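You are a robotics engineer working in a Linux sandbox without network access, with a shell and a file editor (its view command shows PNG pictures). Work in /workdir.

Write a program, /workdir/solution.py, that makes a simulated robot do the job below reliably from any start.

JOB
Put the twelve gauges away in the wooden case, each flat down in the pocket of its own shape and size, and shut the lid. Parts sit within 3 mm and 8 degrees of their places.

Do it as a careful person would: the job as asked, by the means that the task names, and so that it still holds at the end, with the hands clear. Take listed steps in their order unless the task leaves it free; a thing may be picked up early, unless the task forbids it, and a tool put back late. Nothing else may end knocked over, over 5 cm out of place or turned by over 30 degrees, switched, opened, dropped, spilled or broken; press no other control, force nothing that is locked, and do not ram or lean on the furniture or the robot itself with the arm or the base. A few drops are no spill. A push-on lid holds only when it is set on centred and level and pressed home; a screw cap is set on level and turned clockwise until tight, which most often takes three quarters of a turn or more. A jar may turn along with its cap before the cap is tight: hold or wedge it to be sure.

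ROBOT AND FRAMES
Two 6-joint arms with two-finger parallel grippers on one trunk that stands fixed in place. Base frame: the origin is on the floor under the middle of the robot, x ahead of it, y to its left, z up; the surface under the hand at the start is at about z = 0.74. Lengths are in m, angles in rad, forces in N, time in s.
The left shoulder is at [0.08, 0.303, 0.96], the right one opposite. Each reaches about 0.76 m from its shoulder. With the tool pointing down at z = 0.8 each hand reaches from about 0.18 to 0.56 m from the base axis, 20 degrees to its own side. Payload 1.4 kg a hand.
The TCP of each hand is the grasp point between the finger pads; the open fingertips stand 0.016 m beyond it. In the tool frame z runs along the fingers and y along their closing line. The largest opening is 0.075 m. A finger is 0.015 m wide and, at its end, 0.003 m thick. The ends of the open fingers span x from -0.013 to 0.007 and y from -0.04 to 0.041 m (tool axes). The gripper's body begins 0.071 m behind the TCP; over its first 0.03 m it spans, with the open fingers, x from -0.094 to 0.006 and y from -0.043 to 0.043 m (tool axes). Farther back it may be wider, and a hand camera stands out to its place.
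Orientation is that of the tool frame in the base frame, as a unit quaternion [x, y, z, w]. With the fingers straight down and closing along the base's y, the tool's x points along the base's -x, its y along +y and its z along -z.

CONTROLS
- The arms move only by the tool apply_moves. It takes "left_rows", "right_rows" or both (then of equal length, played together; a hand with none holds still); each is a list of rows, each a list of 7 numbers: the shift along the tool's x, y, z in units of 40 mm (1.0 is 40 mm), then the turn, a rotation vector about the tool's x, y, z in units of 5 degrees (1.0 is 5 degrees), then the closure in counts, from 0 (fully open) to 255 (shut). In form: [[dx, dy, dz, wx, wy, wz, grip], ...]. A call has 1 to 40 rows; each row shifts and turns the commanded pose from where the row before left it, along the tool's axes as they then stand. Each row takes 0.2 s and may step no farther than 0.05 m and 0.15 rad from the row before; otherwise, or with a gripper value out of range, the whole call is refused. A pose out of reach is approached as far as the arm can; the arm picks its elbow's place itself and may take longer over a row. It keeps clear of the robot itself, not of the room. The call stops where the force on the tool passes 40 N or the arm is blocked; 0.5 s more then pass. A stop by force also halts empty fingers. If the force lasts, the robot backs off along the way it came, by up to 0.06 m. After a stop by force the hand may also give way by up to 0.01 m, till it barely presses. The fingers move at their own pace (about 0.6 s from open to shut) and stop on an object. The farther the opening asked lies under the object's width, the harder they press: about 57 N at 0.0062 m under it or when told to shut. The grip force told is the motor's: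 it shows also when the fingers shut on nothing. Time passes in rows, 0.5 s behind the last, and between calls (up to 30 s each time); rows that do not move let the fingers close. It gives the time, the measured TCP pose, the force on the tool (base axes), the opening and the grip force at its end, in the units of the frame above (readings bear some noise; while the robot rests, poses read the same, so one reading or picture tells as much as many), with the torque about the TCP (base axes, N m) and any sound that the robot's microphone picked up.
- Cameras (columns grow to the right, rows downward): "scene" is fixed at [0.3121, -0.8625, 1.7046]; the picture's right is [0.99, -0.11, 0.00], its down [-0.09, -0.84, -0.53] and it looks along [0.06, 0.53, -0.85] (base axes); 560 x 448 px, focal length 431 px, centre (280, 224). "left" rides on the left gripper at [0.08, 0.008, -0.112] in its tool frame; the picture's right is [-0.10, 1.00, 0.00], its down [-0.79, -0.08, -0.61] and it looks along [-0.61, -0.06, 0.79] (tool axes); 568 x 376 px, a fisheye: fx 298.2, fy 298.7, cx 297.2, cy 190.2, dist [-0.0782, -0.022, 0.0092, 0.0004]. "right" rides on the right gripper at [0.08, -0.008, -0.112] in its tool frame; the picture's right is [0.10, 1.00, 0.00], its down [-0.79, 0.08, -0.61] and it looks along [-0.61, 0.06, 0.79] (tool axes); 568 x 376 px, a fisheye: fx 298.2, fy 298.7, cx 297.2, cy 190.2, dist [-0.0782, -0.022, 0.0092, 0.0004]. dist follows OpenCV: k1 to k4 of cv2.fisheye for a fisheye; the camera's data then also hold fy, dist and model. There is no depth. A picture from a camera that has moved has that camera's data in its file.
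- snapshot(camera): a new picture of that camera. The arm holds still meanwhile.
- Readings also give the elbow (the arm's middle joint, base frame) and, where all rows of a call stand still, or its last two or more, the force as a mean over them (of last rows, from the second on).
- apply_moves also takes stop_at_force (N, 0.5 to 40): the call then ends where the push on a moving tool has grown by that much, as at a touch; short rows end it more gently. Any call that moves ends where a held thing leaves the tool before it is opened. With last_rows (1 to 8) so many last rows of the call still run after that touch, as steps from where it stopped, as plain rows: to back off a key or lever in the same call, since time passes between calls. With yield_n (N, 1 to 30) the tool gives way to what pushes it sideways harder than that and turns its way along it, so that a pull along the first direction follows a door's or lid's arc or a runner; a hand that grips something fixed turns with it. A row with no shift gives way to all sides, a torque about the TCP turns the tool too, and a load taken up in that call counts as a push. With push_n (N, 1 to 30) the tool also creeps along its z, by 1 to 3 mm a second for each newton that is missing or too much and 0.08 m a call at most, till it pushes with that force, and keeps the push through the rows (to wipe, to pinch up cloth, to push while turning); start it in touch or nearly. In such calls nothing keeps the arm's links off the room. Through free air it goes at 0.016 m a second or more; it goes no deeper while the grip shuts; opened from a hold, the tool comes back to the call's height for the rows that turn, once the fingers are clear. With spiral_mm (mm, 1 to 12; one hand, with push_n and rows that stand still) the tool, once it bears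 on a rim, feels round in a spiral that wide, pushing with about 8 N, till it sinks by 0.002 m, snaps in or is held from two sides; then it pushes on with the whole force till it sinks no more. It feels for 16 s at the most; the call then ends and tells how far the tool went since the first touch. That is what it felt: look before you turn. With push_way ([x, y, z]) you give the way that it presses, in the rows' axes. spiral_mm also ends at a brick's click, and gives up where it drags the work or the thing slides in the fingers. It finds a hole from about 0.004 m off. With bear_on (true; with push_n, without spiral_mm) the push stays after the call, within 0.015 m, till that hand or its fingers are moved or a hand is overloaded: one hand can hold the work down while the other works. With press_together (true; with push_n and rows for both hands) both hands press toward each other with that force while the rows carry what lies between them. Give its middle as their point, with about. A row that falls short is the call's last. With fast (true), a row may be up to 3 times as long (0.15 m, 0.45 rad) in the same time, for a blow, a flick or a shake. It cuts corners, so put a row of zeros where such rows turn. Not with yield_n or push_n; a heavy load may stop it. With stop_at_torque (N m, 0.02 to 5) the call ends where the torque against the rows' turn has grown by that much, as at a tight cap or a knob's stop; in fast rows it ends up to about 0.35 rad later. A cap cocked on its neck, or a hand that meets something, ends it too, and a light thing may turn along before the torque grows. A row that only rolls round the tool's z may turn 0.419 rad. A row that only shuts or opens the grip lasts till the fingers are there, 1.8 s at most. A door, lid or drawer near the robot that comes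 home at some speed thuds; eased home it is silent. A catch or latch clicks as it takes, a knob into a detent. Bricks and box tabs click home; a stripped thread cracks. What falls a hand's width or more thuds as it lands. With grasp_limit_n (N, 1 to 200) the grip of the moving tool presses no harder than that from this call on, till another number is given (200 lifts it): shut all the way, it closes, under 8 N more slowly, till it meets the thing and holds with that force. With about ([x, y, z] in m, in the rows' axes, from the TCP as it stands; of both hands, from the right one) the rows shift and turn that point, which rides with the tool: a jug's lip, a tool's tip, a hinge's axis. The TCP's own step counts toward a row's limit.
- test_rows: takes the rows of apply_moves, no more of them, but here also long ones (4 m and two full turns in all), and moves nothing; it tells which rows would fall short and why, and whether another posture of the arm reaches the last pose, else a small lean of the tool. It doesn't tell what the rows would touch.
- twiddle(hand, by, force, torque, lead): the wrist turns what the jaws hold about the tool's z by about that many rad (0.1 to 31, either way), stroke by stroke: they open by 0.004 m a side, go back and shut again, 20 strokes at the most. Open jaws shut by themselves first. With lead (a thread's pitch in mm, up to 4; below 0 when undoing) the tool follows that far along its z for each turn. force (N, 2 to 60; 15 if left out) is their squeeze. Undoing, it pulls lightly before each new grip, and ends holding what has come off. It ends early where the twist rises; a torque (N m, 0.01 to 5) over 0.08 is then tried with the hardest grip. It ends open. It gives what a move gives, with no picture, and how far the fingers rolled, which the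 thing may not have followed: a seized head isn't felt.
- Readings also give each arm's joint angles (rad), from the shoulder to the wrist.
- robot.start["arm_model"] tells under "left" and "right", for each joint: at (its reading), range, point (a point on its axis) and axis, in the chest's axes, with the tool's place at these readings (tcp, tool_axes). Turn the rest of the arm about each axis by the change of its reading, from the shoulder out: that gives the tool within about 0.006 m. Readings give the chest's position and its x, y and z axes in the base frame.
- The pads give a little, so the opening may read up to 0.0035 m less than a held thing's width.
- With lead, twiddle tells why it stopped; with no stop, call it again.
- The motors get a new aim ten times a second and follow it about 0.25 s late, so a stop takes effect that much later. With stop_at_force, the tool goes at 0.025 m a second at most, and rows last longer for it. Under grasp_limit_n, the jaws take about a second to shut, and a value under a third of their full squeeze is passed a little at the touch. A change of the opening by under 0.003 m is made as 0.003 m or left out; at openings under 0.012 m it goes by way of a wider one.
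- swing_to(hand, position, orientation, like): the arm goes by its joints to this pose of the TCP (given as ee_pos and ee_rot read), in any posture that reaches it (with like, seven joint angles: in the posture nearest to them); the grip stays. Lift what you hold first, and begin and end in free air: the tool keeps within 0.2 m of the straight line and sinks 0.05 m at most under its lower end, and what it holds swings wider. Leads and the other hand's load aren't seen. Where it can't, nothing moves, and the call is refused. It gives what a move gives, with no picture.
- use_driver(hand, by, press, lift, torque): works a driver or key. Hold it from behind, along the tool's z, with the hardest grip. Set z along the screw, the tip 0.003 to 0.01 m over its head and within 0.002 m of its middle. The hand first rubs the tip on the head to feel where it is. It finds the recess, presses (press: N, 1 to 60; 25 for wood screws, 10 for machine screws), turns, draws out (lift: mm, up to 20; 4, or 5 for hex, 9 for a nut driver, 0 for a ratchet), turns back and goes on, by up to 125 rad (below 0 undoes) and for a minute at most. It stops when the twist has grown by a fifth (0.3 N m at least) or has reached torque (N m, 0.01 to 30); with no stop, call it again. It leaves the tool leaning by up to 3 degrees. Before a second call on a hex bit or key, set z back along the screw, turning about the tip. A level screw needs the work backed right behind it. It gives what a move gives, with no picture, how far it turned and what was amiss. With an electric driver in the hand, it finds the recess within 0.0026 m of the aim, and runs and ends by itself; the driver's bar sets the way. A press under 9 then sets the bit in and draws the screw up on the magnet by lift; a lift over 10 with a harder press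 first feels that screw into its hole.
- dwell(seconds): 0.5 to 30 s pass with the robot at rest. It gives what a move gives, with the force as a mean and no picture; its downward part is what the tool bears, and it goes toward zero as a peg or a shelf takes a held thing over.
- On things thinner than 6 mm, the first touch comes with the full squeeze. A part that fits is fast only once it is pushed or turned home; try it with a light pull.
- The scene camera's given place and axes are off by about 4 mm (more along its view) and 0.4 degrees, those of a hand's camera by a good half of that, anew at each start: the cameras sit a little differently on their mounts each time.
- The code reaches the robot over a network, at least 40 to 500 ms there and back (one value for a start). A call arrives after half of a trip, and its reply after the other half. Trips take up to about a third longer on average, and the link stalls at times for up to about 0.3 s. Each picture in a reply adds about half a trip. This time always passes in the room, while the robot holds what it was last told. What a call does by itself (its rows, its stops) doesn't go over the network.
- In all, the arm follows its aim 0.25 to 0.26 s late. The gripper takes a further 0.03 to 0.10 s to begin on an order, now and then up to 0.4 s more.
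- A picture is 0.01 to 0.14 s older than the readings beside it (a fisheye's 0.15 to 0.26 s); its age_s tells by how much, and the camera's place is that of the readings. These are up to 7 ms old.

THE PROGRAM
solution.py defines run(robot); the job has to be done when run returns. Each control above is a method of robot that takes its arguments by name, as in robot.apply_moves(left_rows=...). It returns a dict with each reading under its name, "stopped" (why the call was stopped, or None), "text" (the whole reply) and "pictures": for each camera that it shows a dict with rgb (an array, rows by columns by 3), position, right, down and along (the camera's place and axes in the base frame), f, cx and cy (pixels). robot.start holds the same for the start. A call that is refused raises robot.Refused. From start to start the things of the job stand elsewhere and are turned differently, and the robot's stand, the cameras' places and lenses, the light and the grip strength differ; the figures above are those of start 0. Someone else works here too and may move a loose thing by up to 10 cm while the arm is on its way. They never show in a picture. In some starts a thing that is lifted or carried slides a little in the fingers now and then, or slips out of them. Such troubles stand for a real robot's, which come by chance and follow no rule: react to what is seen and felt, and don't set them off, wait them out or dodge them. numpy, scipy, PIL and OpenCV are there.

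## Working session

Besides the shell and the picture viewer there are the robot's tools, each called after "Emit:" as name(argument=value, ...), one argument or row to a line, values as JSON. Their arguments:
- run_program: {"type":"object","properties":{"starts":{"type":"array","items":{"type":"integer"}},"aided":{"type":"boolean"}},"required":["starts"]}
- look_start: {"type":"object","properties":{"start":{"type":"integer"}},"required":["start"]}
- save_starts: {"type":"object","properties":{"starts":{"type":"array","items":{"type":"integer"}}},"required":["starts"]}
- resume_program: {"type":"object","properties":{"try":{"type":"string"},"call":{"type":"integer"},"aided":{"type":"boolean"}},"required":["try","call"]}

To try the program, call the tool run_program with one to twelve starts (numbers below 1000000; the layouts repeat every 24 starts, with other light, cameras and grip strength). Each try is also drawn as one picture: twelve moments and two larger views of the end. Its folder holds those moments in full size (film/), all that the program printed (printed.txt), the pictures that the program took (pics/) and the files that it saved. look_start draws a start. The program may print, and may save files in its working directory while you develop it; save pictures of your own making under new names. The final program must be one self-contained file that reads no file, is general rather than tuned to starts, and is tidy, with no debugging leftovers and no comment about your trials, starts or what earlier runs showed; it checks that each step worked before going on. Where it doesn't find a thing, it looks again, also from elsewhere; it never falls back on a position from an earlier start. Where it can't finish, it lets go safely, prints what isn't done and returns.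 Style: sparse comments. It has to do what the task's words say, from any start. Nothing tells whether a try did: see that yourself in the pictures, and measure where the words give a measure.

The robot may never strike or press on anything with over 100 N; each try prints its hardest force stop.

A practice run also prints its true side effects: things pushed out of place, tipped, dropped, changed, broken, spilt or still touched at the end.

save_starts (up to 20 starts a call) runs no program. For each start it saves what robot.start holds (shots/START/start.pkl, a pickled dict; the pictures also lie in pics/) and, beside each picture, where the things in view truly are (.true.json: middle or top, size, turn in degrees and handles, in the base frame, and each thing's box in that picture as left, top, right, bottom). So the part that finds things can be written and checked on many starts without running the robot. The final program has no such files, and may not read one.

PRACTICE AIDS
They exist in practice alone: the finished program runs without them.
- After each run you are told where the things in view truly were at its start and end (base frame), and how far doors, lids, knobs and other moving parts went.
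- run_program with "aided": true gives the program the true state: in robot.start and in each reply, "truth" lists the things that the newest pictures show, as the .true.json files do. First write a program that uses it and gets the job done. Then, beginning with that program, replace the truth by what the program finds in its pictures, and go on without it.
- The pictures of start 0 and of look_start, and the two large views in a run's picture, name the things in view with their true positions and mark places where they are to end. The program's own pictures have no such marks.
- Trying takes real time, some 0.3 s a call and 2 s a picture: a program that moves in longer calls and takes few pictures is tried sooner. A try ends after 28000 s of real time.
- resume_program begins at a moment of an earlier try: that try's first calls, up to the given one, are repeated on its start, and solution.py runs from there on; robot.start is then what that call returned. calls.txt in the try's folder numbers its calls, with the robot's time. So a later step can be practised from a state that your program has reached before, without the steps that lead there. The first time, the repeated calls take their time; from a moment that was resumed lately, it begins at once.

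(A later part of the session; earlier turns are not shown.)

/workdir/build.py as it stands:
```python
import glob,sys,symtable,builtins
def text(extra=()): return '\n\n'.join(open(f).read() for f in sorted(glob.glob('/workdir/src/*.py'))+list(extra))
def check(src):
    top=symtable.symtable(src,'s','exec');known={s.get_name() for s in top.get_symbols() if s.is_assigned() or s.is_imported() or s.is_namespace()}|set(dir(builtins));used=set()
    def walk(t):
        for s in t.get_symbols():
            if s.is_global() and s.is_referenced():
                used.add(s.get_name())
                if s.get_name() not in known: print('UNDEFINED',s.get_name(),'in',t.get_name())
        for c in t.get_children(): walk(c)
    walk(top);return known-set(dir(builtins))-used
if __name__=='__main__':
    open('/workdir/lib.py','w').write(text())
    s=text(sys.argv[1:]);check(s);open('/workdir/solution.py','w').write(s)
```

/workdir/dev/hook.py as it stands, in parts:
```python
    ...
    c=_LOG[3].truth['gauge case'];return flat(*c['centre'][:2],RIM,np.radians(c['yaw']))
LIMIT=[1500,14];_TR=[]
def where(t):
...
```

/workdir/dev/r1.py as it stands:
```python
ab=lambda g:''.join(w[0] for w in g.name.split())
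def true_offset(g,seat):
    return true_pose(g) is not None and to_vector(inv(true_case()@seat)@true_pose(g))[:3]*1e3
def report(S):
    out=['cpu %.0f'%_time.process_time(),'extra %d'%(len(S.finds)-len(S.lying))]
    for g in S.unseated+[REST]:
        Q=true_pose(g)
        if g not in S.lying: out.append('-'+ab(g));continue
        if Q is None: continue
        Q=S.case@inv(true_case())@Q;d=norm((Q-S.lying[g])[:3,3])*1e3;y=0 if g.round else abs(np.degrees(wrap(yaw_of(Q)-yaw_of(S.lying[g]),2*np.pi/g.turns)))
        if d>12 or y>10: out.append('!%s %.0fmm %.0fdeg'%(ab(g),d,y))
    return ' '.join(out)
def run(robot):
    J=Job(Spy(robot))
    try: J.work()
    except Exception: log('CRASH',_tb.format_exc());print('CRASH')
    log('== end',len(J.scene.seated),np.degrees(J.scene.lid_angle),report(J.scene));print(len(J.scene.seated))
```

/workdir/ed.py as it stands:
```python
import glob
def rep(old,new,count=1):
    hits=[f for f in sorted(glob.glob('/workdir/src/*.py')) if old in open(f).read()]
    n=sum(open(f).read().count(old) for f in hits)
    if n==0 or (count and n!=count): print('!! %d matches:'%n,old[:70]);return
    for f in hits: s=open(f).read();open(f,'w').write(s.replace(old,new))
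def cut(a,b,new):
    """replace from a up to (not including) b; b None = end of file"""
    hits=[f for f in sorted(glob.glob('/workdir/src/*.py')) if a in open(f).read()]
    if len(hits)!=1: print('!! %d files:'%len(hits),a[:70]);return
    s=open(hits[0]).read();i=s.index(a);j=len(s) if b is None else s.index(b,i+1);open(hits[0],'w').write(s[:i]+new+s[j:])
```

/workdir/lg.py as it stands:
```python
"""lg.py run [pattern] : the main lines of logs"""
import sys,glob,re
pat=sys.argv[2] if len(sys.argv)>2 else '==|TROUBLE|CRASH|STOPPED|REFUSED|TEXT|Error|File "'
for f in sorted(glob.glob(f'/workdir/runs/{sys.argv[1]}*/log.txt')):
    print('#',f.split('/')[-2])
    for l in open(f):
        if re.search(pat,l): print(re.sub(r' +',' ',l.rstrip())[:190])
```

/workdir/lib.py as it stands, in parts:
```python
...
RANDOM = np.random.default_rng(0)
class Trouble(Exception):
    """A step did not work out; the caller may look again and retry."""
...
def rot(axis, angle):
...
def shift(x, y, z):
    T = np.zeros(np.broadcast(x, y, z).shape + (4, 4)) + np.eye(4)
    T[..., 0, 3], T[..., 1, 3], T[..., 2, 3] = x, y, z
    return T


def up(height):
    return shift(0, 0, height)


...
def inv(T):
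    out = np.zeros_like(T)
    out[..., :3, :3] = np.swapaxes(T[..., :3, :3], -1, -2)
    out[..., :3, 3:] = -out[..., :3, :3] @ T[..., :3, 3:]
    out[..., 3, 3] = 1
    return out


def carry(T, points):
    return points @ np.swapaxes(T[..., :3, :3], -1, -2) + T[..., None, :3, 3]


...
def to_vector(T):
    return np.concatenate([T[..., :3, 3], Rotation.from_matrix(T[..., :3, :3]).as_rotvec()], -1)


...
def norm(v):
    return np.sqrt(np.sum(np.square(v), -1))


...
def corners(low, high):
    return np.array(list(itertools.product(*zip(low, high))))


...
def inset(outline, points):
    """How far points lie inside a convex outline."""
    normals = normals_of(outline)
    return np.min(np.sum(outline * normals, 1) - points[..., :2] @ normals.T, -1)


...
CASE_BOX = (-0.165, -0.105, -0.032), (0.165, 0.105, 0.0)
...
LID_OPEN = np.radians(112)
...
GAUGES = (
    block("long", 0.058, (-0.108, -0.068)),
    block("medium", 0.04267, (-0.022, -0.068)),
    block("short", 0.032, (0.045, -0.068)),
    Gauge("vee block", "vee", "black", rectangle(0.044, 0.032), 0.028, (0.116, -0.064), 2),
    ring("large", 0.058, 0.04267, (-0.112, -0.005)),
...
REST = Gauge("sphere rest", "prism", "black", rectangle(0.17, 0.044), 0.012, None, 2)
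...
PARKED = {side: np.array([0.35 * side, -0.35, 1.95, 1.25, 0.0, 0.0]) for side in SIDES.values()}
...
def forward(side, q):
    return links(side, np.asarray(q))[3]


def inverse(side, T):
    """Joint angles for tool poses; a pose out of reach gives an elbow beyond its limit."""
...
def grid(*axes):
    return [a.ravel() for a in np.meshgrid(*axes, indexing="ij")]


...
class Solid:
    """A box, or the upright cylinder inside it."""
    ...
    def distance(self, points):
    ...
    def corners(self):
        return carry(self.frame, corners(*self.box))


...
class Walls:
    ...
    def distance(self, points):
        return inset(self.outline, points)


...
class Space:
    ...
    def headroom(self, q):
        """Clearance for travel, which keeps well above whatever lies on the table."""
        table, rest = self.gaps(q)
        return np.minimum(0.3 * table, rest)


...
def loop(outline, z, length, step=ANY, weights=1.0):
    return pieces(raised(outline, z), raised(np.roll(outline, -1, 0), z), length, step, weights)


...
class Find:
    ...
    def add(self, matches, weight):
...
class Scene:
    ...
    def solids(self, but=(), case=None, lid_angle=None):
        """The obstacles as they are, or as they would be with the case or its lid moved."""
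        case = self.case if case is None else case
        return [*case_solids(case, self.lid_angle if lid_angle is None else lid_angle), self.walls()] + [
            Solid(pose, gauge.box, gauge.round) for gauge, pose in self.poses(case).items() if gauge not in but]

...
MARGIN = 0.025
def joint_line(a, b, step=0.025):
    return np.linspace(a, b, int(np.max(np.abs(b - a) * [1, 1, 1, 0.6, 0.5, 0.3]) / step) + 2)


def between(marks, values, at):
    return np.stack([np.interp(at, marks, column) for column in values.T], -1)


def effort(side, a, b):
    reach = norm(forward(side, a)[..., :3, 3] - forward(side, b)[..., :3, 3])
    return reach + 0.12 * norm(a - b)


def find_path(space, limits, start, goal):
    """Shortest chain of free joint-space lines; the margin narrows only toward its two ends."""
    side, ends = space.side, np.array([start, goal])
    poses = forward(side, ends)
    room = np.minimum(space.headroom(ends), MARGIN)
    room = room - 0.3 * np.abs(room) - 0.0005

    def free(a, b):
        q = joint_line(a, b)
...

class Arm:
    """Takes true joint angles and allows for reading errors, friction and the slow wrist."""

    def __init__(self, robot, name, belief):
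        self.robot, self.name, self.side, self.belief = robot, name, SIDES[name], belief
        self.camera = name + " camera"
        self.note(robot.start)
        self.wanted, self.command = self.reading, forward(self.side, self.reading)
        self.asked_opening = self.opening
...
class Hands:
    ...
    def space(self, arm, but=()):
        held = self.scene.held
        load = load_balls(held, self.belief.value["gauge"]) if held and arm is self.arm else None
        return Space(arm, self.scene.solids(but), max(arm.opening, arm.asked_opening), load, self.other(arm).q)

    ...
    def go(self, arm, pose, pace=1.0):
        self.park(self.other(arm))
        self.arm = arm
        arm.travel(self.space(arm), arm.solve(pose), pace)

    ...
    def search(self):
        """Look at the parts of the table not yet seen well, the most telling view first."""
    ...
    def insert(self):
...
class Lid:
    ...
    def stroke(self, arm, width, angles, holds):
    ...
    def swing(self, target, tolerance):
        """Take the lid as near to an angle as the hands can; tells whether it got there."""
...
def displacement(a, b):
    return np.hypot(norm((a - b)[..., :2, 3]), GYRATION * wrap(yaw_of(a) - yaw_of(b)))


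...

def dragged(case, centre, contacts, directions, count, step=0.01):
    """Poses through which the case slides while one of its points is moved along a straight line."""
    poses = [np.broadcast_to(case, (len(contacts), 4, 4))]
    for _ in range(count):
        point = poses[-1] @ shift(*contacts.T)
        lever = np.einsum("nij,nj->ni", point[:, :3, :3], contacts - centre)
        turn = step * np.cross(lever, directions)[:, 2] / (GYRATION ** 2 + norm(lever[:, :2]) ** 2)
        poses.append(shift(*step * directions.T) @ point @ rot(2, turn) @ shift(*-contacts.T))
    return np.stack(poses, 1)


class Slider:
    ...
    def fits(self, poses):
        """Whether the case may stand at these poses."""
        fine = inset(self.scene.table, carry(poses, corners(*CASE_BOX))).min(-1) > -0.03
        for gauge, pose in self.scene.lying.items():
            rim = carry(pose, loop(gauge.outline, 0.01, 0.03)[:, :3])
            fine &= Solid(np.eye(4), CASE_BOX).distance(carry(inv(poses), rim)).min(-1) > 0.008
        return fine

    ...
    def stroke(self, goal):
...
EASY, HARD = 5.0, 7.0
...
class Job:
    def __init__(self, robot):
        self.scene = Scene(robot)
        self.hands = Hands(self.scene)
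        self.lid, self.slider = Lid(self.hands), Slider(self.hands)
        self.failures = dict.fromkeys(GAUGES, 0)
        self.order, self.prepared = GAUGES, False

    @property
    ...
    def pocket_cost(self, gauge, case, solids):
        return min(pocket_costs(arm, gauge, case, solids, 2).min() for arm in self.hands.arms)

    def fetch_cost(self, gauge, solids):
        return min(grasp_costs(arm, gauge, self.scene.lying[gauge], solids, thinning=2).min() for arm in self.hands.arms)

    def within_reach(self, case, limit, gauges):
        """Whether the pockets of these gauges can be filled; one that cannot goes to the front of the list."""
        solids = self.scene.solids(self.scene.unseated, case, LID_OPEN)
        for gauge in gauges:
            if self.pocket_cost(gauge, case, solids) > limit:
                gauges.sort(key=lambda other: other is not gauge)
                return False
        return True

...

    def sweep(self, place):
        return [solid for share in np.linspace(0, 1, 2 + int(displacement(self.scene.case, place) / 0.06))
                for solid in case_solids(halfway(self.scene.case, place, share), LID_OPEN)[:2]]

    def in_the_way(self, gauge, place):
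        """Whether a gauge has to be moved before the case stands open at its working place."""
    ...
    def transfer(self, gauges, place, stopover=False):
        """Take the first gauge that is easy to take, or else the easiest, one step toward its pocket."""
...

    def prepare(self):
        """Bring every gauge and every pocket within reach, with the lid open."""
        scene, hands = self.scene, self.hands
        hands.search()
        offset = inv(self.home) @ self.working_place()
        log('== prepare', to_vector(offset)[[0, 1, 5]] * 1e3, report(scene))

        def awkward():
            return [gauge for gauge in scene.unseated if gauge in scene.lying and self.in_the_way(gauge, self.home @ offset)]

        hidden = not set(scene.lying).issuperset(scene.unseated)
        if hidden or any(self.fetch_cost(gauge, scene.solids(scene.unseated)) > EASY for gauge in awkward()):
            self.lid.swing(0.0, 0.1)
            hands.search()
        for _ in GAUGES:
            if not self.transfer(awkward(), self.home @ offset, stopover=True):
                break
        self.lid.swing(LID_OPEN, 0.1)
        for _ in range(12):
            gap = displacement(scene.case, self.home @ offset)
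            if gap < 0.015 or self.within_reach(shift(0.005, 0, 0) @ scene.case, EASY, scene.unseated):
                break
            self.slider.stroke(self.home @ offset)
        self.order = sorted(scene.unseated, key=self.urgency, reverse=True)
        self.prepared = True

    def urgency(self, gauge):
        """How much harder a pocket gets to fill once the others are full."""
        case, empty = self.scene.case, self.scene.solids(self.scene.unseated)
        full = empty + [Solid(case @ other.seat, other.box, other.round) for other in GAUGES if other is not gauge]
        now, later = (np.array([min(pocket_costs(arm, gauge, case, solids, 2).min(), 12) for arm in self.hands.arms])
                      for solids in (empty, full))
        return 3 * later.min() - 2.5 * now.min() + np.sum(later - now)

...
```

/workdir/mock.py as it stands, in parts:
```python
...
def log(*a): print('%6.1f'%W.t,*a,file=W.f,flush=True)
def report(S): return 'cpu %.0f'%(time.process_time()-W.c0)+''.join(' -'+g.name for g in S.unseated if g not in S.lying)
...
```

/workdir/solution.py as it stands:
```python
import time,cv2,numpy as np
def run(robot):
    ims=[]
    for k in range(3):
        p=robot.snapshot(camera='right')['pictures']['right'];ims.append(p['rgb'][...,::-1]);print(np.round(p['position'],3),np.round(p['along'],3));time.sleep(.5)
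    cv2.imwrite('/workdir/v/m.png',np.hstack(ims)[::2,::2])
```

```bash
cd /workdir && python3 - <<'E'
from ed import *
cut('''def find_path(''','''class Arm:''','''def waypoints(side, ends, count):
    """Joint angles worth passing through: just off either end, raised above them, and at random between."""
    poses = forward(side, ends)
    exits = [move for d in (0.025, 0.05, 0.09, 0.15) for move in (up(d) @ poses, poses @ up(-d))]
    folded = np.array([PARKED[side], [0, -0.6, 1.7, 1.2, 0, 0], [0, -0.3, 1.3, 1.3, 0, 0], [0, 0.1, 0.9, 1.3, 0, 0]])
    lifted = [end + share * (folded - end) * [0, 1, 1, 1, 1, 0] for end in ends for share in (0.3, 0.6, 1)]
    mixed = ends[0] + RANDOM.uniform(-0.3, 1.3, (count, 1)).clip(0, 1) * (ends[1] - ends[0])
    mixed += RANDOM.random((count, 1)) ** 2 * (RANDOM.choice(folded, count) - mixed) * [0, 1, 1, 1, 1, 0]
    mixed += RANDOM.normal(0, 1, (count, 6)) * RANDOM.uniform(0.03, 0.4, (count, 1))
    return np.vstack([inverse(side, np.vstack(exits)), *lifted, mixed])


def find_path(space, limits, start, goal):
    """A short chain of free joint-space lines; the margin narrows only toward its two ends."""
    side, ends = space.side, np.array([start, goal])
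    places, room = forward(side, ends)[:, :3, 3], np.minimum(space.headroom(ends), MARGIN)
    room = room - 0.3 * np.abs(room) - 0.0005

    def free(a, b, margin):
        q = joint_line(a, b)
        away = np.maximum(norm(forward(side, q)[:, None, :3, 3] - places) - 0.02, 0)
        return np.all(space.headroom(q) >= np.minimum(margin, (room + 6 * margin * away).min(1)))

    if free(start, goal, MARGIN):
        return ends[1:]
    for count, margin in ((40, MARGIN), (150, MARGIN / 2), (300, MARGIN / 4)):
        nodes = np.clip(waypoints(side, ends, count), *limits)
        nodes = np.vstack([ends, nodes[space.headroom(nodes) > max(room.min(), 0.004)]])
        costs = effort(side, nodes[:, None], nodes[None]) + 0.03 + 6 * np.maximum(MARGIN - space.headroom(nodes), 0)
        checked = set()
        for _ in range(count + 100):
            before = dijkstra(costs, indices=0, return_predecessors=True)[1]
            if before[1] < 0:
                break
            chain = [1]
            while chain[0]:
                chain.insert(0, before[chain[0]])
            for a, b in sorted(zip(chain, chain[1:]), key=min):
                if (a, b) not in checked and not free(nodes[a], nodes[b], margin):
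                    costs[:, [a, b]] += 0.15
                    costs[a, b] = costs[b, a] = np.inf
                    break
                checked.add((a, b))
            else:
                return nodes[chain[1:]]
    raise Trouble("no free way for the arm")


''')
cut('''    def within_reach(self''','''    def sweep(self''','''    def within_reach(self, case, limit, gauges, hemmed_in=()):
        """Whether the pockets of these gauges can be filled; one that cannot goes to the front of the list."""
        opened, shut = (self.scene.solids(self.scene.unseated, case, angle) for angle in (LID_OPEN, 0.0))
        for gauge in gauges:
            if self.pocket_cost(gauge, case, opened) > limit:
                gauges.sort(key=lambda other: other is not gauge)
                return False
        return all(any(self.fetch_cost(gauge, solids) < limit for solids in (shut, opened)) for gauge in hemmed_in)

    def hemmed_in(self):
        """The gauges that cannot be taken unless the case makes room."""
        scene = self.scene
        return [gauge for gauge in scene.unseated if gauge in scene.lying
                and not self.within_reach(scene.case, HARD, [], [gauge])
                and self.fetch_cost(gauge, scene.solids(GAUGES)[3:]) < EASY]

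    def working_place(self):
        """The nearest pose of the case at which the hands reach all that is left to do."""
        scene, needs = self.scene, (self.scene.unseated, self.hemmed_in())
        if self.within_reach(scene.case, HARD, *needs):
            return scene.case
        x, y, turn = grid(np.arange(-10, 3) * 0.02, np.arange(-8, 9) * 0.035, np.arange(-7, 8) * 0.2)
        poses = shift(x, y, 0) @ scene.case @ rot(2, turn)
        poses = poses[inset(scene.table, carry(poses, corners(*CASE_BOX))).min(-1) > 0]
        for thing in scene.lying.keys() & {REST, *needs[1]}:
            poses = poses[gap_to_case(poses, thing, scene.lying[thing]) > 0.015]
        for pose in poses[np.argsort(displacement(poses, scene.case))[:1200]]:
            if self.within_reach(shift(0.015, 0, 0) @ pose, HARD, *needs) and self.within_reach(pose, EASY, *needs):
                return pose
        return scene.case

''')
cut('''    def prepare(self):''','''    def urgency''','''    def clear_the_way(self, offset):
        """Take gauges from behind the lid and from where the case is to go."""
        scene = self.scene

        def awkward():
            return [gauge for gauge in scene.unseated
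                    if gauge in scene.lying and self.in_the_way(gauge, self.home @ offset)]

        def behind_lid(gauge):
            now, shut = (self.fetch_cost(gauge, scene.solids(scene.unseated, lid_angle=a)) for a in (None, 0.0))
            return now > max(EASY, shut + 1.5)

        if not set(scene.lying).issuperset(scene.unseated) or any(map(behind_lid, awkward())):
            self.lid.swing(0.0, 0.1)
            self.hands.search()
        for _ in GAUGES:
            if not self.transfer(awkward(), self.home @ offset, stopover=True):
                break
        self.lid.swing(LID_OPEN, 0.1)

    def prepare(self):
        """Bring every gauge and every pocket within reach, with the lid open."""
        scene = self.scene
        self.hands.search()
        offset, needs = inv(self.home) @ self.working_place(), (scene.unseated, self.hemmed_in())
        log('== prepare', to_vector(offset)[[0, 1, 5]] * 1e3, report(scene))
        self.clear_the_way(offset)
        if displacement(scene.case, self.home @ offset) > 0.015:
            for _ in range(12):
                self.slider.stroke(self.home @ offset)
                if (displacement(scene.case, self.home @ offset) < 0.008
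                        or self.within_reach(shift(0.005, 0, 0) @ scene.case, EASY, *needs)):
                    break
            self.clear_the_way(inv(self.home) @ scene.case)
        self.order = sorted(scene.unseated, key=self.urgency, reverse=True)

''')
rep("        self.order, self.prepared = GAUGES, False\n","        self.order = GAUGES\n")
rep('''            rim = carry(pose, loop(gauge.outline, 0.01, 0.03)[:, :3])
            fine &= Solid(np.eye(4), CASE_BOX).distance(carry(inv(poses), rim)).min(-1) > 0.008
''','''            fine &= gap_to_case(poses, gauge, pose) > 0.008
''')
rep('''def dragged(''','''def gap_to_case(cases, thing, pose):
    rim = carry(pose, loop(thing.outline, 0.01, 0.03)[:, :3])
    return Solid(np.eye(4), CASE_BOX).distance(carry(inv(cases), rim)).min(-1)


def dragged(''')
E
timeout 575 python3 mock.py 0 3 2 22 12 14 23 9 15 17
```

```text
 0 seated 12 lid 0 off 0 t 873 pics 123 cpu 46 moves 15 lid 6 slide 0 troubles 0 
 3 seated 12 lid 0 off 0 t 965 pics 129 cpu 64 moves 16 lid 3 slide 0 troubles 0 
 2 seated 12 lid 0 off 17 t 1085 pics 147 cpu 68 moves 17 lid 4 slide 5 troubles 0 
22 seated 12 lid 0 off 8 t 1069 pics 149 cpu 143 moves 17 lid 5 slide 3 troubles 0 
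12 seated 12 lid 0 off 2 t 803 pics 110 cpu 35 moves 14 lid 1 slide 2 troubles 0 
14 seated 11 lid 0 off 10 t 1047 pics 140 cpu 75 moves 17 lid 3 slide 2 troubles 0 
23 seated 12 lid 0 off 0 t 853 pics 115 cpu 46 moves 15 lid 3 slide 0 troubles 0 
 9 seated 12 lid 0 off 0 t 671 pics 96 cpu 31 moves 13 lid 1 slide 0 troubles 0 
15 seated 12 lid 0 off 18 t 816 pics 115 cpu 30 moves 15 lid 1 slide 3 troubles 0 
17 seated 12 lid 0 off 1 t 946 pics 125 cpu 56 moves 17 lid 1 slide 3 troubles 0 
```

```bash
cd /workdir && sed -i 's/LIMIT=\[1500,14\]/LIMIT=[1350,8]/' dev/hook.py && python3 build.py dev/hook.py dev/r1.py && (nohup nice python3 mock.py 1 4 5 6 8 10 11 13 16 18 19 20 21 > mock.out 2>&1 &)
```

```text
(no output)
```

Emit:
run_program(
  starts=[7,20,2,0,12,3],
  aided=true,
)

```text
start 7: the program ran to its end; ended at 974 s after 471 calls; force stops 1, the hardest at 40 N; side effects: none; picture: runs/014_start7/film.png
truly, at the start (base frame, m): gauge case middle [0.464, -0.075, 0.756], turned -100.0 degrees; long gauge block middle [0.325, 0.137, 0.752], turned -180.0 degrees; medium gauge block middle [0.518, -0.353, 0.752], turned -168.0 degrees; short gauge block middle [0.442, 0.383, 0.752], turned -101.0 degrees; vee block middle [0.262, -0.022, 0.754], turned 54.0 degrees; large ring gauge middle [0.402, -0.334, 0.752], turned 39.0 degrees; medium ring gauge middle [0.375, 0.253, 0.752], turned 41.0 degrees; small ring gauge middle [0.288, -0.414, 0.752], turned -58.0 degrees; hexagon gauge middle [0.297, 0.218, 0.752], turned 113.0 degrees; angle gauge middle [0.26, -0.232, 0.752], turned 20.0 degrees; large master sphere middle [0.369, 0.377, 0.761], turned 93.0 degrees; medium master sphere middle [0.224, 0.255, 0.757],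 turned -33.0 degrees; small master sphere middle [0.311, 0.333, 0.754], turned -107.0 degrees; sphere rest middle [0.48, 0.216, 0.746], turned -90.0 degrees
truly, at the end (base frame, m): gauge case middle [0.464, -0.075, 0.756], turned -100.0 degrees; long gauge block middle [0.417, 0.044, 0.772], turned 80.0 degrees; medium gauge block middle [0.401, -0.041, 0.772], turned -100.0 degrees; short gauge block middle [0.39, -0.107, 0.772], turned -100.0 degrees; vee block middle [0.381, -0.177, 0.774], turned 80.0 degrees; large ring gauge middle [0.48, 0.036, 0.772], turned -32.0 degrees; medium ring gauge middle [0.464, -0.048, 0.772], turned -120.0 degrees; small ring gauge middle [0.451, -0.119, 0.772], turned 66.0 degrees; hexagon gauge middle [0.443, -0.189, 0.772], turned 140.0 degrees; angle gauge middle [0.508, -0.201, 0.772], turned -100.0 degrees; large master sphere middle [0.551, 0.022, 0.78], turned 53.0 degrees; medium master sphere middle [0.538, -0.051, 0.778], turned 150.0 degrees; small master sphere middle [0.525, -0.123, 0.776], turned -142.0 degrees; sphere rest middle [0.48, 0.216, 0.746], turned -90.0 degrees; gauge case lid middle [0.572, -0.095, 0.883], turned to 78.2 degrees (shut 0.0, open 112.0)
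truly, parts that move: gauge case lid turns from 0 (shut) to 112 (open) degrees: 112 at the start, -0 to 112 on the way, 78.2 at the end
12

start 20: the program ran to its end; ended at 1356 s after 573 calls; force stops 1, the hardest at 40 N; side effects: none; picture: runs/014_start20/film.png
truly, at the start (base frame, m): gauge case middle [0.429, -0.08, 0.756], turned -100.0 degrees; long gauge block middle [0.618, 0.189, 0.752], turned -42.0 degrees; medium gauge block middle [0.453, -0.436, 0.752], turned -176.0 degrees; short gauge block middle [0.294, 0.167, 0.752], turned -109.0 degrees; vee block middle [0.39, -0.318, 0.754], turned -57.0 degrees; large ring gauge middle [0.431, -0.57, 0.752], turned -24.0 degrees; medium ring gauge middle [0.286, 0.247, 0.752], turned 111.0 degrees; small ring gauge middle [0.632, -0.24, 0.752], turned -65.0 degrees; hexagon gauge middle [0.359, 0.22, 0.752], turned 167.0 degrees; angle gauge middle [0.257, -0.098, 0.752], turned 83.0 degrees; large master sphere middle [0.521, 0.222, 0.773], turned -93.0 degrees; medium master sphere middle [0.618, 0.34, 0.757], turned -151.0 degrees; small master sphere middle [0.464, 0.356, 0.754], turned 6.0 degrees; sphere rest middle [0.541, 0.219, 0.746], turned -89.0 degrees; gauge case lid middle [0.598, -0.11, 0.863], turned to 112.0 degrees (shut 0.0, open 112.0)
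truly, at the end (base frame, m): gauge case middle [0.429, -0.08, 0.756], turned -100.0 degrees; long gauge block middle [0.382, 0.038, 0.772], turned -100.0 degrees; medium gauge block middle [0.366, -0.046, 0.772], turned -101.0 degrees; short gauge block middle [0.354, -0.112, 0.772], turned 79.0 degrees; vee block middle [0.345, -0.183, 0.774], turned 80.0 degrees; large ring gauge middle [0.445, 0.031, 0.772], turned 71.0 degrees; medium ring gauge middle [0.428, -0.054, 0.772], turned -20.0 degrees; small ring gauge middle [0.417, -0.125, 0.772], turned -44.0 degrees; hexagon gauge middle [0.409, -0.194, 0.772], turned -160.0 degrees; angle gauge middle [0.473, -0.206, 0.772], turned -100.0 degrees; large master sphere middle [0.516, 0.018, 0.78], turned -135.0 degrees; medium master sphere middle [0.503, -0.056, 0.778], turned 57.0 degrees; small master sphere middle [0.49, -0.128, 0.776], turned -32.0 degrees; gauge case lid middle [0.429, -0.08, 0.798], turned to -0.0 degrees (shut 0.0, open 112.0); sphere rest middle [0.541, 0.219, 0.746], turned -89.0 degrees
truly, parts that move: gauge case lid turns from 0 (shut) to 112 (open) degrees: 112 at the start, -0 to 112 on the way, -0 at the end
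12

start 2: the program ran to its end; ended at 1350 s after 634 calls; force stops 0; side effects: none; picture: runs/014_start2/film.png
truly, at the start (base frame, m): gauge case middle [0.575, -0.075, 0.756], turned -171.0 degrees; long gauge block middle [0.326, -0.007, 0.752], turned 119.0 degrees; medium gauge block middle [0.394, -0.381, 0.752], turned 61.0 degrees; short gauge block middle [0.365, 0.097, 0.752], turned 157.0 degrees; vee block middle [0.365, -0.259, 0.754], turned -147.0 degrees; large ring gauge middle [0.483, -0.266, 0.752], turned -101.0 degrees; medium ring gauge middle [0.314, 0.315, 0.752], turned 52.0 degrees; small ring gauge middle [0.451, -0.557, 0.752], turned 95.0 degrees; hexagon gauge middle [0.278, 0.212, 0.752], turned 106.0 degrees; angle gauge middle [0.324, -0.09, 0.752], turned 75.0 degrees; large master sphere middle [0.558, 0.322, 0.761], turned 140.0 degrees; medium master sphere middle [0.42, 0.376, 0.757], turned 36.0 degrees; small master sphere middle [0.665, 0.114, 0.754], turned 130.0 degrees; sphere rest middle [0.48, 0.216, 0.746], turned -90.0 degrees; gauge case lid middle [0.6, -0.244, 0.863], turned to 112.0 degrees (shut 0.0, open 112.0)
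truly, at the end (base frame, m): gauge case middle [0.569, -0.071, 0.756], turned -169.0 degrees; long gauge block middle [0.283, 0.037, 0.752], turned 82.0 degrees; medium gauge block middle [0.394, -0.381, 0.752], turned 61.0 degrees; short gauge block middle [0.512, -0.012, 0.772], turned 10.0 degrees; vee block middle [0.442, -0.029, 0.774], turned 11.0 degrees; large ring gauge middle [0.238, -0.226, 0.752], turned -65.0 degrees; medium ring gauge middle [0.314, 0.315, 0.752], turned 52.0 degrees; small ring gauge middle [0.522, -0.074, 0.772], turned -26.0 degrees; hexagon gauge middle [0.454, -0.092, 0.772], turned 131.0 degrees; angle gauge middle [0.467, -0.157, 0.772], turned -169.0 degrees; large master sphere middle [0.692, -0.116, 0.78], turned 15.0 degrees; medium master sphere middle [0.616, -0.131, 0.778], turned 28.0 degrees; small master sphere middle [0.547, -0.144, 0.776], turned 145.0 degrees; sphere rest middle [0.48, 0.216, 0.746], turned -90.0 degrees; gauge case lid middle [0.6, -0.239, 0.863], turned to 112.0 degrees (shut 0.0, open 112.0)
truly, parts that move: gauge case lid turns from 0 (shut) to 112 (open) degrees: 112 at the start, -0 to 112 on the way, 112 at the end
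CRASH
8

start 0: the program ran to its end; ended at 1352 s after 589 calls; force stops 0; side effects: none; picture: runs/014_start0/film.png
truly, at the start (base frame, m): gauge case middle [0.394, -0.385, 0.756], turned 161.0 degrees; long gauge block middle [0.415, -0.064, 0.752], turned -124.0 degrees; medium gauge block middle [0.12, -0.607, 0.752], turned 128.0 degrees; short gauge block middle [0.56, 0.006, 0.752], turned -168.0 degrees; vee block middle [0.108, -0.5, 0.754], turned -165.0 degrees; large ring gauge middle [0.198, -0.547, 0.752], turned -127.0 degrees; medium ring gauge middle [0.524, -0.091, 0.752], turned -133.0 degrees; small ring gauge middle [0.245, -0.63, 0.752], turned -146.0 degrees; hexagon gauge middle [0.48, -0.003, 0.752], turned 150.0 degrees; angle gauge middle [0.309, -0.696, 0.752], turned -56.0 degrees; large master sphere middle [0.708, -0.003, 0.761], turned -1.0 degrees; medium master sphere middle [0.51, -0.138, 0.757], turned -14.0 degrees; small master sphere middle [0.738, -0.181, 0.754], turned -3.0 degrees; gauge case lid middle [0.34, -0.548, 0.863], turned to 112.0 degrees (shut 0.0, open 112.0)
truly, at the end (base frame, m): gauge case middle [0.394, -0.385, 0.756], turned 162.0 degrees; long gauge block middle [0.518, -0.355, 0.772], turned 161.0 degrees; medium gauge block middle [0.437, -0.328, 0.772], turned -19.0 degrees; short gauge block middle [0.373, -0.306, 0.772], turned 161.0 degrees; vee block middle [0.307, -0.289, 0.781], turned 161.0 degrees; large ring gauge middle [0.503, -0.417, 0.772], turned -2.0 degrees; medium ring gauge middle [0.421, -0.389, 0.772], turned 104.0 degrees; small ring gauge middle [0.353, -0.366, 0.772], turned -139.0 degrees; hexagon gauge middle [0.285, -0.349, 0.772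], turned -138.0 degrees; angle gauge middle [0.394, -0.14, 0.752], turned -58.0 degrees; large master sphere middle [0.708, -0.003, 0.761], turned -1.0 degrees; medium master sphere middle [0.51, -0.138, 0.757], turned -14.0 degrees; small master sphere middle [0.738, -0.181, 0.754], turned -3.0 degrees; sphere rest middle [0.626, -0.181, 0.746], turned -148.0 degrees; gauge case lid middle [0.34, -0.548, 0.863], turned to 112.0 degrees (shut 0.0, open 112.0)
truly, parts that move: gauge case lid turns from 0 (shut) to 112 (open) degrees: 112 at the start, -0 to 112 on the way, 112 at the end
CRASH
8

start 12: the program ran to its end; ended at 1269 s after 657 calls; force stops 0; side effects: none; picture: runs/014_start12/film.png
truly, at the start (base frame, m): gauge case middle [0.479, -0.057, 0.756], turned -71.0 degrees; long gauge block middle [0.337, 0.359, 0.752], turned -161.0 degrees; medium gauge block middle [0.396, -0.377, 0.752], turned -135.0 degrees; short gauge block middle [0.497, 0.425, 0.752], turned -81.0 degrees; vee block middle [0.375, -0.462, 0.754], turned 153.0 degrees; large ring gauge middle [0.594, -0.337, 0.752], turned -133.0 degrees; medium ring gauge middle [0.26, 0.29, 0.752], turned 97.0 degrees; small ring gauge middle [0.303, -0.309, 0.752], turned -54.0 degrees; hexagon gauge middle [0.401, 0.272, 0.752], turned 41.0 degrees; angle gauge middle [0.287, -0.169, 0.752], turned 99.0 degrees; large master sphere middle [0.638, 0.25, 0.761], turned -143.0 degrees; medium master sphere middle [0.665, 0.394, 0.757], turned -163.0 degrees; small master sphere middle [0.423, 0.417, 0.754], turned -127.0 degrees; sphere rest middle [0.53, 0.266, 0.746], turned -90.0 degrees; gauge case lid middle [0.641, -0.001, 0.863], turned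 to 112.0 degrees (shut 0.0, open 112.0)
truly, at the end (base frame, m): gauge case middle [0.48, -0.053, 0.756], turned -77.0 degrees; long gauge block middle [0.389, 0.037, 0.772], turned 103.0 degrees; medium gauge block middle [0.409, -0.047, 0.772], turned -77.0 degrees; short gauge block middle [0.424, -0.112, 0.772], turned 103.0 degrees; vee block middle [0.445, -0.18, 0.774], turned -76.0 degrees; large ring gauge middle [0.45, 0.056, 0.772], turned -90.0 degrees; medium ring gauge middle [0.469, -0.028, 0.772], turned -40.0 degrees; small ring gauge middle [0.487, -0.099, 0.772], turned 48.0 degrees; hexagon gauge middle [0.506, -0.166, 0.772], turned -138.0 degrees; angle gauge middle [0.571, -0.151, 0.772], turned -77.0 degrees; large master sphere middle [0.522, 0.072, 0.78], turned 100.0 degrees; medium master sphere middle [0.538, -0.002, 0.778], turned 31.0 degrees; small master sphere middle [0.556, -0.073, 0.776], turned -163.0 degrees; sphere rest middle [0.53, 0.266, 0.746], turned -90.0 degrees; gauge case lid middle [0.479, -0.053, 0.798], turned to -0.0 degrees (shut 0.0, open 112.0)
truly, parts that move: gauge case lid turns from 0 (shut) to 112 (open) degrees: 112 at the start, -0 to 112 on the way, -0 at the end
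12

start 3: the program ran to its end; ended at 1350 s after 593 calls; force stops 0; side effects: none; picture: runs/014_start3/film.png
truly, at the start (base frame, m): gauge case middle [0.352, -0.049, 0.756], turned -89.0 degrees; long gauge block middle [0.59, 0.149, 0.752], turned 25.0 degrees; medium gauge block middle [0.37, -0.3, 0.752], turned 118.0 degrees; short gauge block middle [0.403, 0.298, 0.752], turned -103.0 degrees; vee block middle [0.232, -0.315, 0.754], turned -23.0 degrees; large ring gauge middle [0.307, -0.45, 0.752], turned 23.0 degrees; medium ring gauge middle [0.244, 0.419, 0.752], turned -122.0 degrees; small ring gauge middle [0.405, -0.392, 0.752], turned 177.0 degrees; hexagon gauge middle [0.255, 0.233, 0.752], turned -79.0 degrees; angle gauge middle [0.533, -0.154, 0.752], turned -163.0 degrees; large master sphere middle [0.401, 0.207, 0.761], turned 21.0 degrees; medium master sphere middle [0.521, 0.08, 0.757], turned 104.0 degrees; small master sphere middle [0.522, 0.15, 0.754], turned 57.0 degrees; sphere rest middle [0.48, 0.266, 0.746], turned -90.0 degrees; gauge case lid middle [0.523, -0.046, 0.863], turned to 112.0 degrees (shut 0.0, open 112.0)
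truly, at the end (base frame, m): gauge case middle [0.352, -0.049, 0.756], turned -89.0 degrees; long gauge block middle [0.283, 0.058, 0.772], turned 91.0 degrees; medium gauge block middle [0.284, -0.027, 0.772], turned -89.0 degrees; short gauge block middle [0.285, -0.095, 0.772], turned -89.0 degrees; vee block middle [0.298, -0.157, 0.784], turned 91.0 degrees; large ring gauge middle [0.346, 0.064, 0.772], turned 176.0 degrees; medium ring gauge middle [0.347, -0.023, 0.772], turned 87.0 degrees; small ring gauge middle [0.348, -0.094, 0.772], turned -108.0 degrees; hexagon gauge middle [0.354, -0.164, 0.772], turned 31.0 degrees; angle gauge middle [0.42, -0.163, 0.772], turned -89.0 degrees; large master sphere middle [0.419, 0.065, 0.78], turned -84.0 degrees; medium master sphere middle [0.42, -0.012, 0.778], turned 25.0 degrees; small master sphere middle [0.422, -0.084, 0.776], turned -168.0 degrees; gauge case lid middle [0.523, -0.046, 0.863], turned to 112.0 degrees (shut 0.0, open 112.0); sphere rest middle [0.482, 0.266, 0.746], turned -91.0 degrees
truly, parts that move: gauge case lid turns from 0 (shut) to 112 (open) degrees: 112 at the start, -0 to 112 on the way, 112 at the end
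CRASH
11
```

```bash
cd /workdir; cat mock.out; python3 lg.py 014 'TROUBLE |TEXT|STOPPED|== end|Error' | cut -c1-150
```

```text
 1 seated 12 lid 0 off 0 t 875 pics 118 cpu 55 moves 16 lid 3 slide 0 troubles 0 
 4 seated 12 lid 0 off 6 t 1155 pics 152 cpu 73 moves 20 lid 4 slide 3 troubles 0 
 5 seated 12 lid 0 off 19 t 1032 pics 137 cpu 71 moves 17 lid 1 slide 6 troubles 0 
 6 seated 12 lid 0 off 0 t 857 pics 114 cpu 50 moves 15 lid 3 slide 0 troubles 0 
 8 seated 12 lid 0 off 0 t 1000 pics 133 cpu 60 moves 19 lid 3 slide 0 troubles 0 
10 seated 12 lid 0 off 0 t 667 pics 93 cpu 37 moves 13 lid 1 slide 0 troubles 0 
11 seated 12 lid 0 off 0 t 881 pics 120 cpu 53 moves 15 lid 3 slide 0 troubles 0 
13 seated 12 lid 0 off 0 t 906 pics 124 cpu 52 moves 16 lid 3 slide 0 troubles 0 
16 seated 12 lid 0 off 0 t 901 pics 124 cpu 46 moves 17 lid 3 slide 0 troubles 0 
18 seated 12 lid 0 off 0 t 733 pics 102 cpu 33 moves 14 lid 1 slide 0 troubles 0 
19 seated 0 lid 0 off 0 t 127 pics 14 cpu 93 moves 2 lid 1 slide 0 troubles 9 CRASH
20 seated 12 lid 0 off 0 t 819 pics 114 cpu 43 moves 15 lid 3 slide 0 troubles 0 
21 seated 12 lid 0 off 12 t 1163 pics 152 cpu 95 moves 19 lid 3 slide 7 troubles 2 
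# 014_start0
 405.9 TROUBLE the long gauge block does not go into its pocket @stow>transfer>insert
 671.2 TROUBLE the medium gauge block does not go into its pocket @stow>transfer>insert
 866.8 TROUBLE the hand does not get to its place @stow>transfer>pick>close_in
 994.5 STOPPED call 429 stopped in row 7 (right hand): the held thing left the tool; the commanded pose is now the measured one
 995.5 TROUBLE stopped in row 7 (right hand): the held thing left the tool; the comma @stow>transfer>pick>follow>send
1194.2 STOPPED call 522 stopped in row 6 (right hand): the held thing left the tool; the commanded pose is now the measured one
1195.2 TROUBLE stopped in row 6 (right hand): the held thing left the tool; the comma @stow>transfer>insert>carry_to>go>travel>follow>send
 if _LOG[1]>LIMIT[0] or len(_TR)>LIMIT[1]: raise SystemError('cut off')
SystemError: cut off
1351.4 == end 8 111.58174402086522 cpu 117 extra 4
# 014_start12
 646.1 TROUBLE the long gauge block does not go into its pocket @stow>transfer>insert
1147.6 TROUBLE the hand does not get to its place @stow>transfer>pick>close_in
1269.0 == end 12 0.18479637759878295 cpu 80 extra 0 !sr 17mm 1deg
# 014_start2
 108.1 TEXT heard: thud
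 if _LOG[1]>LIMIT[0] or len(_TR)>LIMIT[1]: raise SystemError('cut off')
SystemError: cut off
1350.3 == end 8 111.93148974111573 cpu 128 extra 1 !lgb 117mm 19deg !mgb 30mm 21deg !lrg 54mm 0deg !mrg 200mm 0deg !sr 167mm 19deg
# 014_start20
 373.1 TROUBLE the long gauge block is not where it was @stow>transfer>pick
 388.0 TROUBLE the long gauge block is not where it was @stow>transfer>pick
1008.1 TROUBLE the large master sphere is not to be seen @stow>transfer>pick
1229.9 STOPPED call 524 stopped in row 16 (right hand): the held thing left the tool; the commanded pose is now the measured one
1229.9 TEXT heard: thud
1230.9 TROUBLE stopped in row 16 (right hand): the held thing left the tool; the comm @<lambda>>swing>stroke>follow>send
1240.1 STOPPED call 527 stopped in row 11 (right hand): the force on the tool passed its limit at 40 N (the readings are from after the stop); the com
1241.3 TROUBLE stopped in row 11 (right hand): the force on the tool passed its limit @<lambda>>swing>stroke>go>travel>follow>send
1355.9 == end 12 0.33741833627729495 cpu 109 extra 4
# 014_start3
 191.4 STOPPED call 76 stopped in row 6 (right hand): the held thing left the tool; the commanded pose is now the measured one
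 192.5 TROUBLE stopped in row 6 (right hand): the held thing left the tool; the comma @prepare>clear_the_way>transfer>set_down>carry_to>go>travel>foll
 742.3 STOPPED call 318 stopped in row 6 (right hand): the held thing left the tool; the commanded pose is now the measured one
 743.3 TROUBLE stopped in row 6 (right hand): the held thing left the tool; the comma @stow>transfer>pick>follow>send
1003.1 STOPPED call 436 stopped in row 28 (right hand): the held thing left the tool; the commanded pose is now the measured one
1004.1 TROUBLE stopped in row 28 (right hand): the held thing left the tool; the comm @stow>transfer>insert>carry_to>go>travel>follow>send
1050.2 TROUBLE the vee block is not to be seen @stow>transfer>pick
1089.2 STOPPED call 474 stopped in row 7 (left hand): the held thing left the tool; the commanded pose is now the measured one
1090.2 TROUBLE stopped in row 7 (left hand): the held thing left the tool; the comman @stow>transfer>pick>follow>send
 if _LOG[1]>LIMIT[0] or len(_TR)>LIMIT[1]: raise SystemError('cut off')
SystemError: cut off
1350.2 == end 11 113.1366579155169 cpu 134 extra 2 !vb 526mm 89deg
# 014_start7
 855.4 STOPPED call 423 stopped in row 18 (right hand): the held thing left the tool; the commanded pose is now the measured one
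 856.3 TROUBLE stopped in row 18 (right hand): the held thing left the tool; the comm @<lambda>>swing>stroke>follow>send
 911.3 STOPPED call 443 stopped in row 16 (right hand): the force on the tool passed its limit at 40 N (the readings are from after the stop); the com
 912.1 TROUBLE stopped in row 16 (right hand): the force on the tool passed its limit @<lambda>>swing>stroke>follow>send
 937.0 TROUBLE the grip has missed the lid @<lambda>>swing>stroke
 967.0 TROUBLE the grip has missed the lid @<lambda>>swing>stroke
 973.8 == end 12 101.82025418143695 cpu 90 extra 0 !sr 19mm 1deg
```

```bash
cd /workdir && cat > seg.sh <<'E'
# seg.sh run t0 t1 [exclude]
awk -v a=$2 -v b=$3 '$1>=a && $1<=b' runs/$1/log.txt | grep -Ev "${4:-fit case|settle}" | tr -s ' ' | sed 's/\[ /[/g; s/\. /  /g; s/\.\]/]/g; s/ \]/]/g' | tr -s ' ' | cut -c1-120 | awk '/ pic /{printf "\n%d %s:",$1,$3;next}{$1="";printf "%s",$0}'; echo
E
sh seg.sh 014_start7 815 975 'settle'; sh seg.sh 014_start20 1195 1360
```

```text
817 115: fit case 80/81 [-0.1 0.2 -0.2 -0.2 0.7 -0.4] down 0 [-1.1 0.9 5.3 11.2 -4.9 2.7] [-0.5 0.7 5.1]
825 116: fit case 82/96 [1.1 2.5 0.2 4 0.4 -3.2] SITS medium master sphere 0.94 32 [-0.9 0.3 -0.1 0 -0.2 0.1] [-0.5 0.7 0.1] == lid right [112 0] 0.05 [0 -223.5 14 ]
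839 117: fit lid 59/103 [3.1 6.1 6.4 61.6 6.2 -8.9]
846 118: miss [-1 3.8 -3.5 3.1 -17.3 -15.2] STOPPED call 423 stopped in row 18 (right hand): the held thing left the tool; the commanded pose is now the meas TROUBLE stopped in row 18 (right hand): the held thing left the tool; the comm @<lambda>>swing>stroke>follow>send == lid right [108.1 0 ] 0.05 [0 -223.5 14 ]
864 119: fit lid 57/90 [2.5 2.3 -4.2 192.4 2.5 -5.2] == lid right [96.7 0 ] 0.05 [0 -223.5 14 ]
873 120: fit lid 78/110 [0.4 0.2 -2.5 -10.5 0.7 0.8]
880 121: fit lid 67/105 [1.2 0.6 -1.3 1.5 2.4 -1.8] miss [5.3 -3.3 -2.5 6.5 16 -11.7] short -3.372023546558248 0.0499 short -1.578820515398198 0.0499 STOPPED call 443 stopped in row 16 (right hand): the force on the tool passed its limit at 40 N (the readings are TROUBLE stopped in row 16 (right hand): the force on the tool passed its limit @<lambda>>swing>stroke>follow>send == lid right [96.9 0 ] 0.05 [0 -223.5 14 ]
925 122:
931 123: miss [0 -0.1 -0.8 -3.4 2.4 -1.2] TROUBLE the grip has missed the lid @<lambda>>swing>stroke == lid right [96.9 0 ] 0.05 [0 -223.5 14 ]
947 124: fit lid 34/97 [0.7 25.7 -14.5 -129.5 9.6 -8.6] == lid right [101.8 0 ] 0.05 [0 -223.5 14 ]
955 125:
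961 126: miss [-2.2 -0.6 -3.3 -0.4 -3.4 0.4] TROUBLE the grip has missed the lid @<lambda>>swing>stroke == end 12 101.82025418143695 cpu 90 extra 0 !sr 19mm 1deg

1201 139: fit lid 72/99 [1.7 2.3 0.5 5.4 5.8 0.3]
1207 140: miss [-2.5 3.6 -0.8 -0.9 -14.5 -7.6] STOPPED call 524 stopped in row 16 (right hand): the held thing left the tool; the commanded pose is now the meas TEXT heard: thud TROUBLE stopped in row 16 (right hand): the held thing left the tool; the comm @<lambda>>swing>stroke>follow>send == lid right [112.3 0 ] 0.05 [0 -229 16.5] STOPPED call 527 stopped in row 11 (right hand): the force on the tool passed its limit at 40 N (the readings are TROUBLE stopped in row 11 (right hand): the force on the tool passed its limit @<lambda>>swing>stroke>go>travel>f == lid right [112.3 0 ] 0.05 [0 -229 16.5]
1251 141: fit lid 70/88 [0.6 2.2 -1 192 2.9 0.9] == lid right [101 0] 0.05 [0 -229 16.5]
1260 142: fit lid 78/107 [1.1 0.3 -0.5 -9.3 2.7 0.5]
1268 143: fit lid 72/104 [0 0.3 0.6 8 1.9 1 ] miss [-1.4 -1.9 -4.5 -3.5 -5.9 2.1] short -1.4361607170792943 0.05 short -1.149736319927368 0.0497
1306 144: fit lid 104/183 [-7.6 -1.6 0.2 59 0.2 5.7]
1308 145: == lid right [-3.4 0 ] 0.05 [-0 -223.5 14 ]
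1318 146: fit lid 68/99 [1.9 1.5 -0.6 -73.1 1.7 -7.6]
1325 147: fit lid 33/93 [0.2 1.1 0.6 5.5 2.6 1.2] miss [0.1 -0.2 -0.4 2.1 1.1 1.9] short -0.24004041636523155 0.05 short -0.0760975202178182 0.05
1344 148: fit lid 103/192 [-0.7 -0.6 0.1 59.7 0.1 -2.4]
1348 149: fit lid 68/97 [1.7 2.4 -0.2 -70.9 0.1 -2.9] == end 12 0.33741833627729495 cpu 109 extra 4
```

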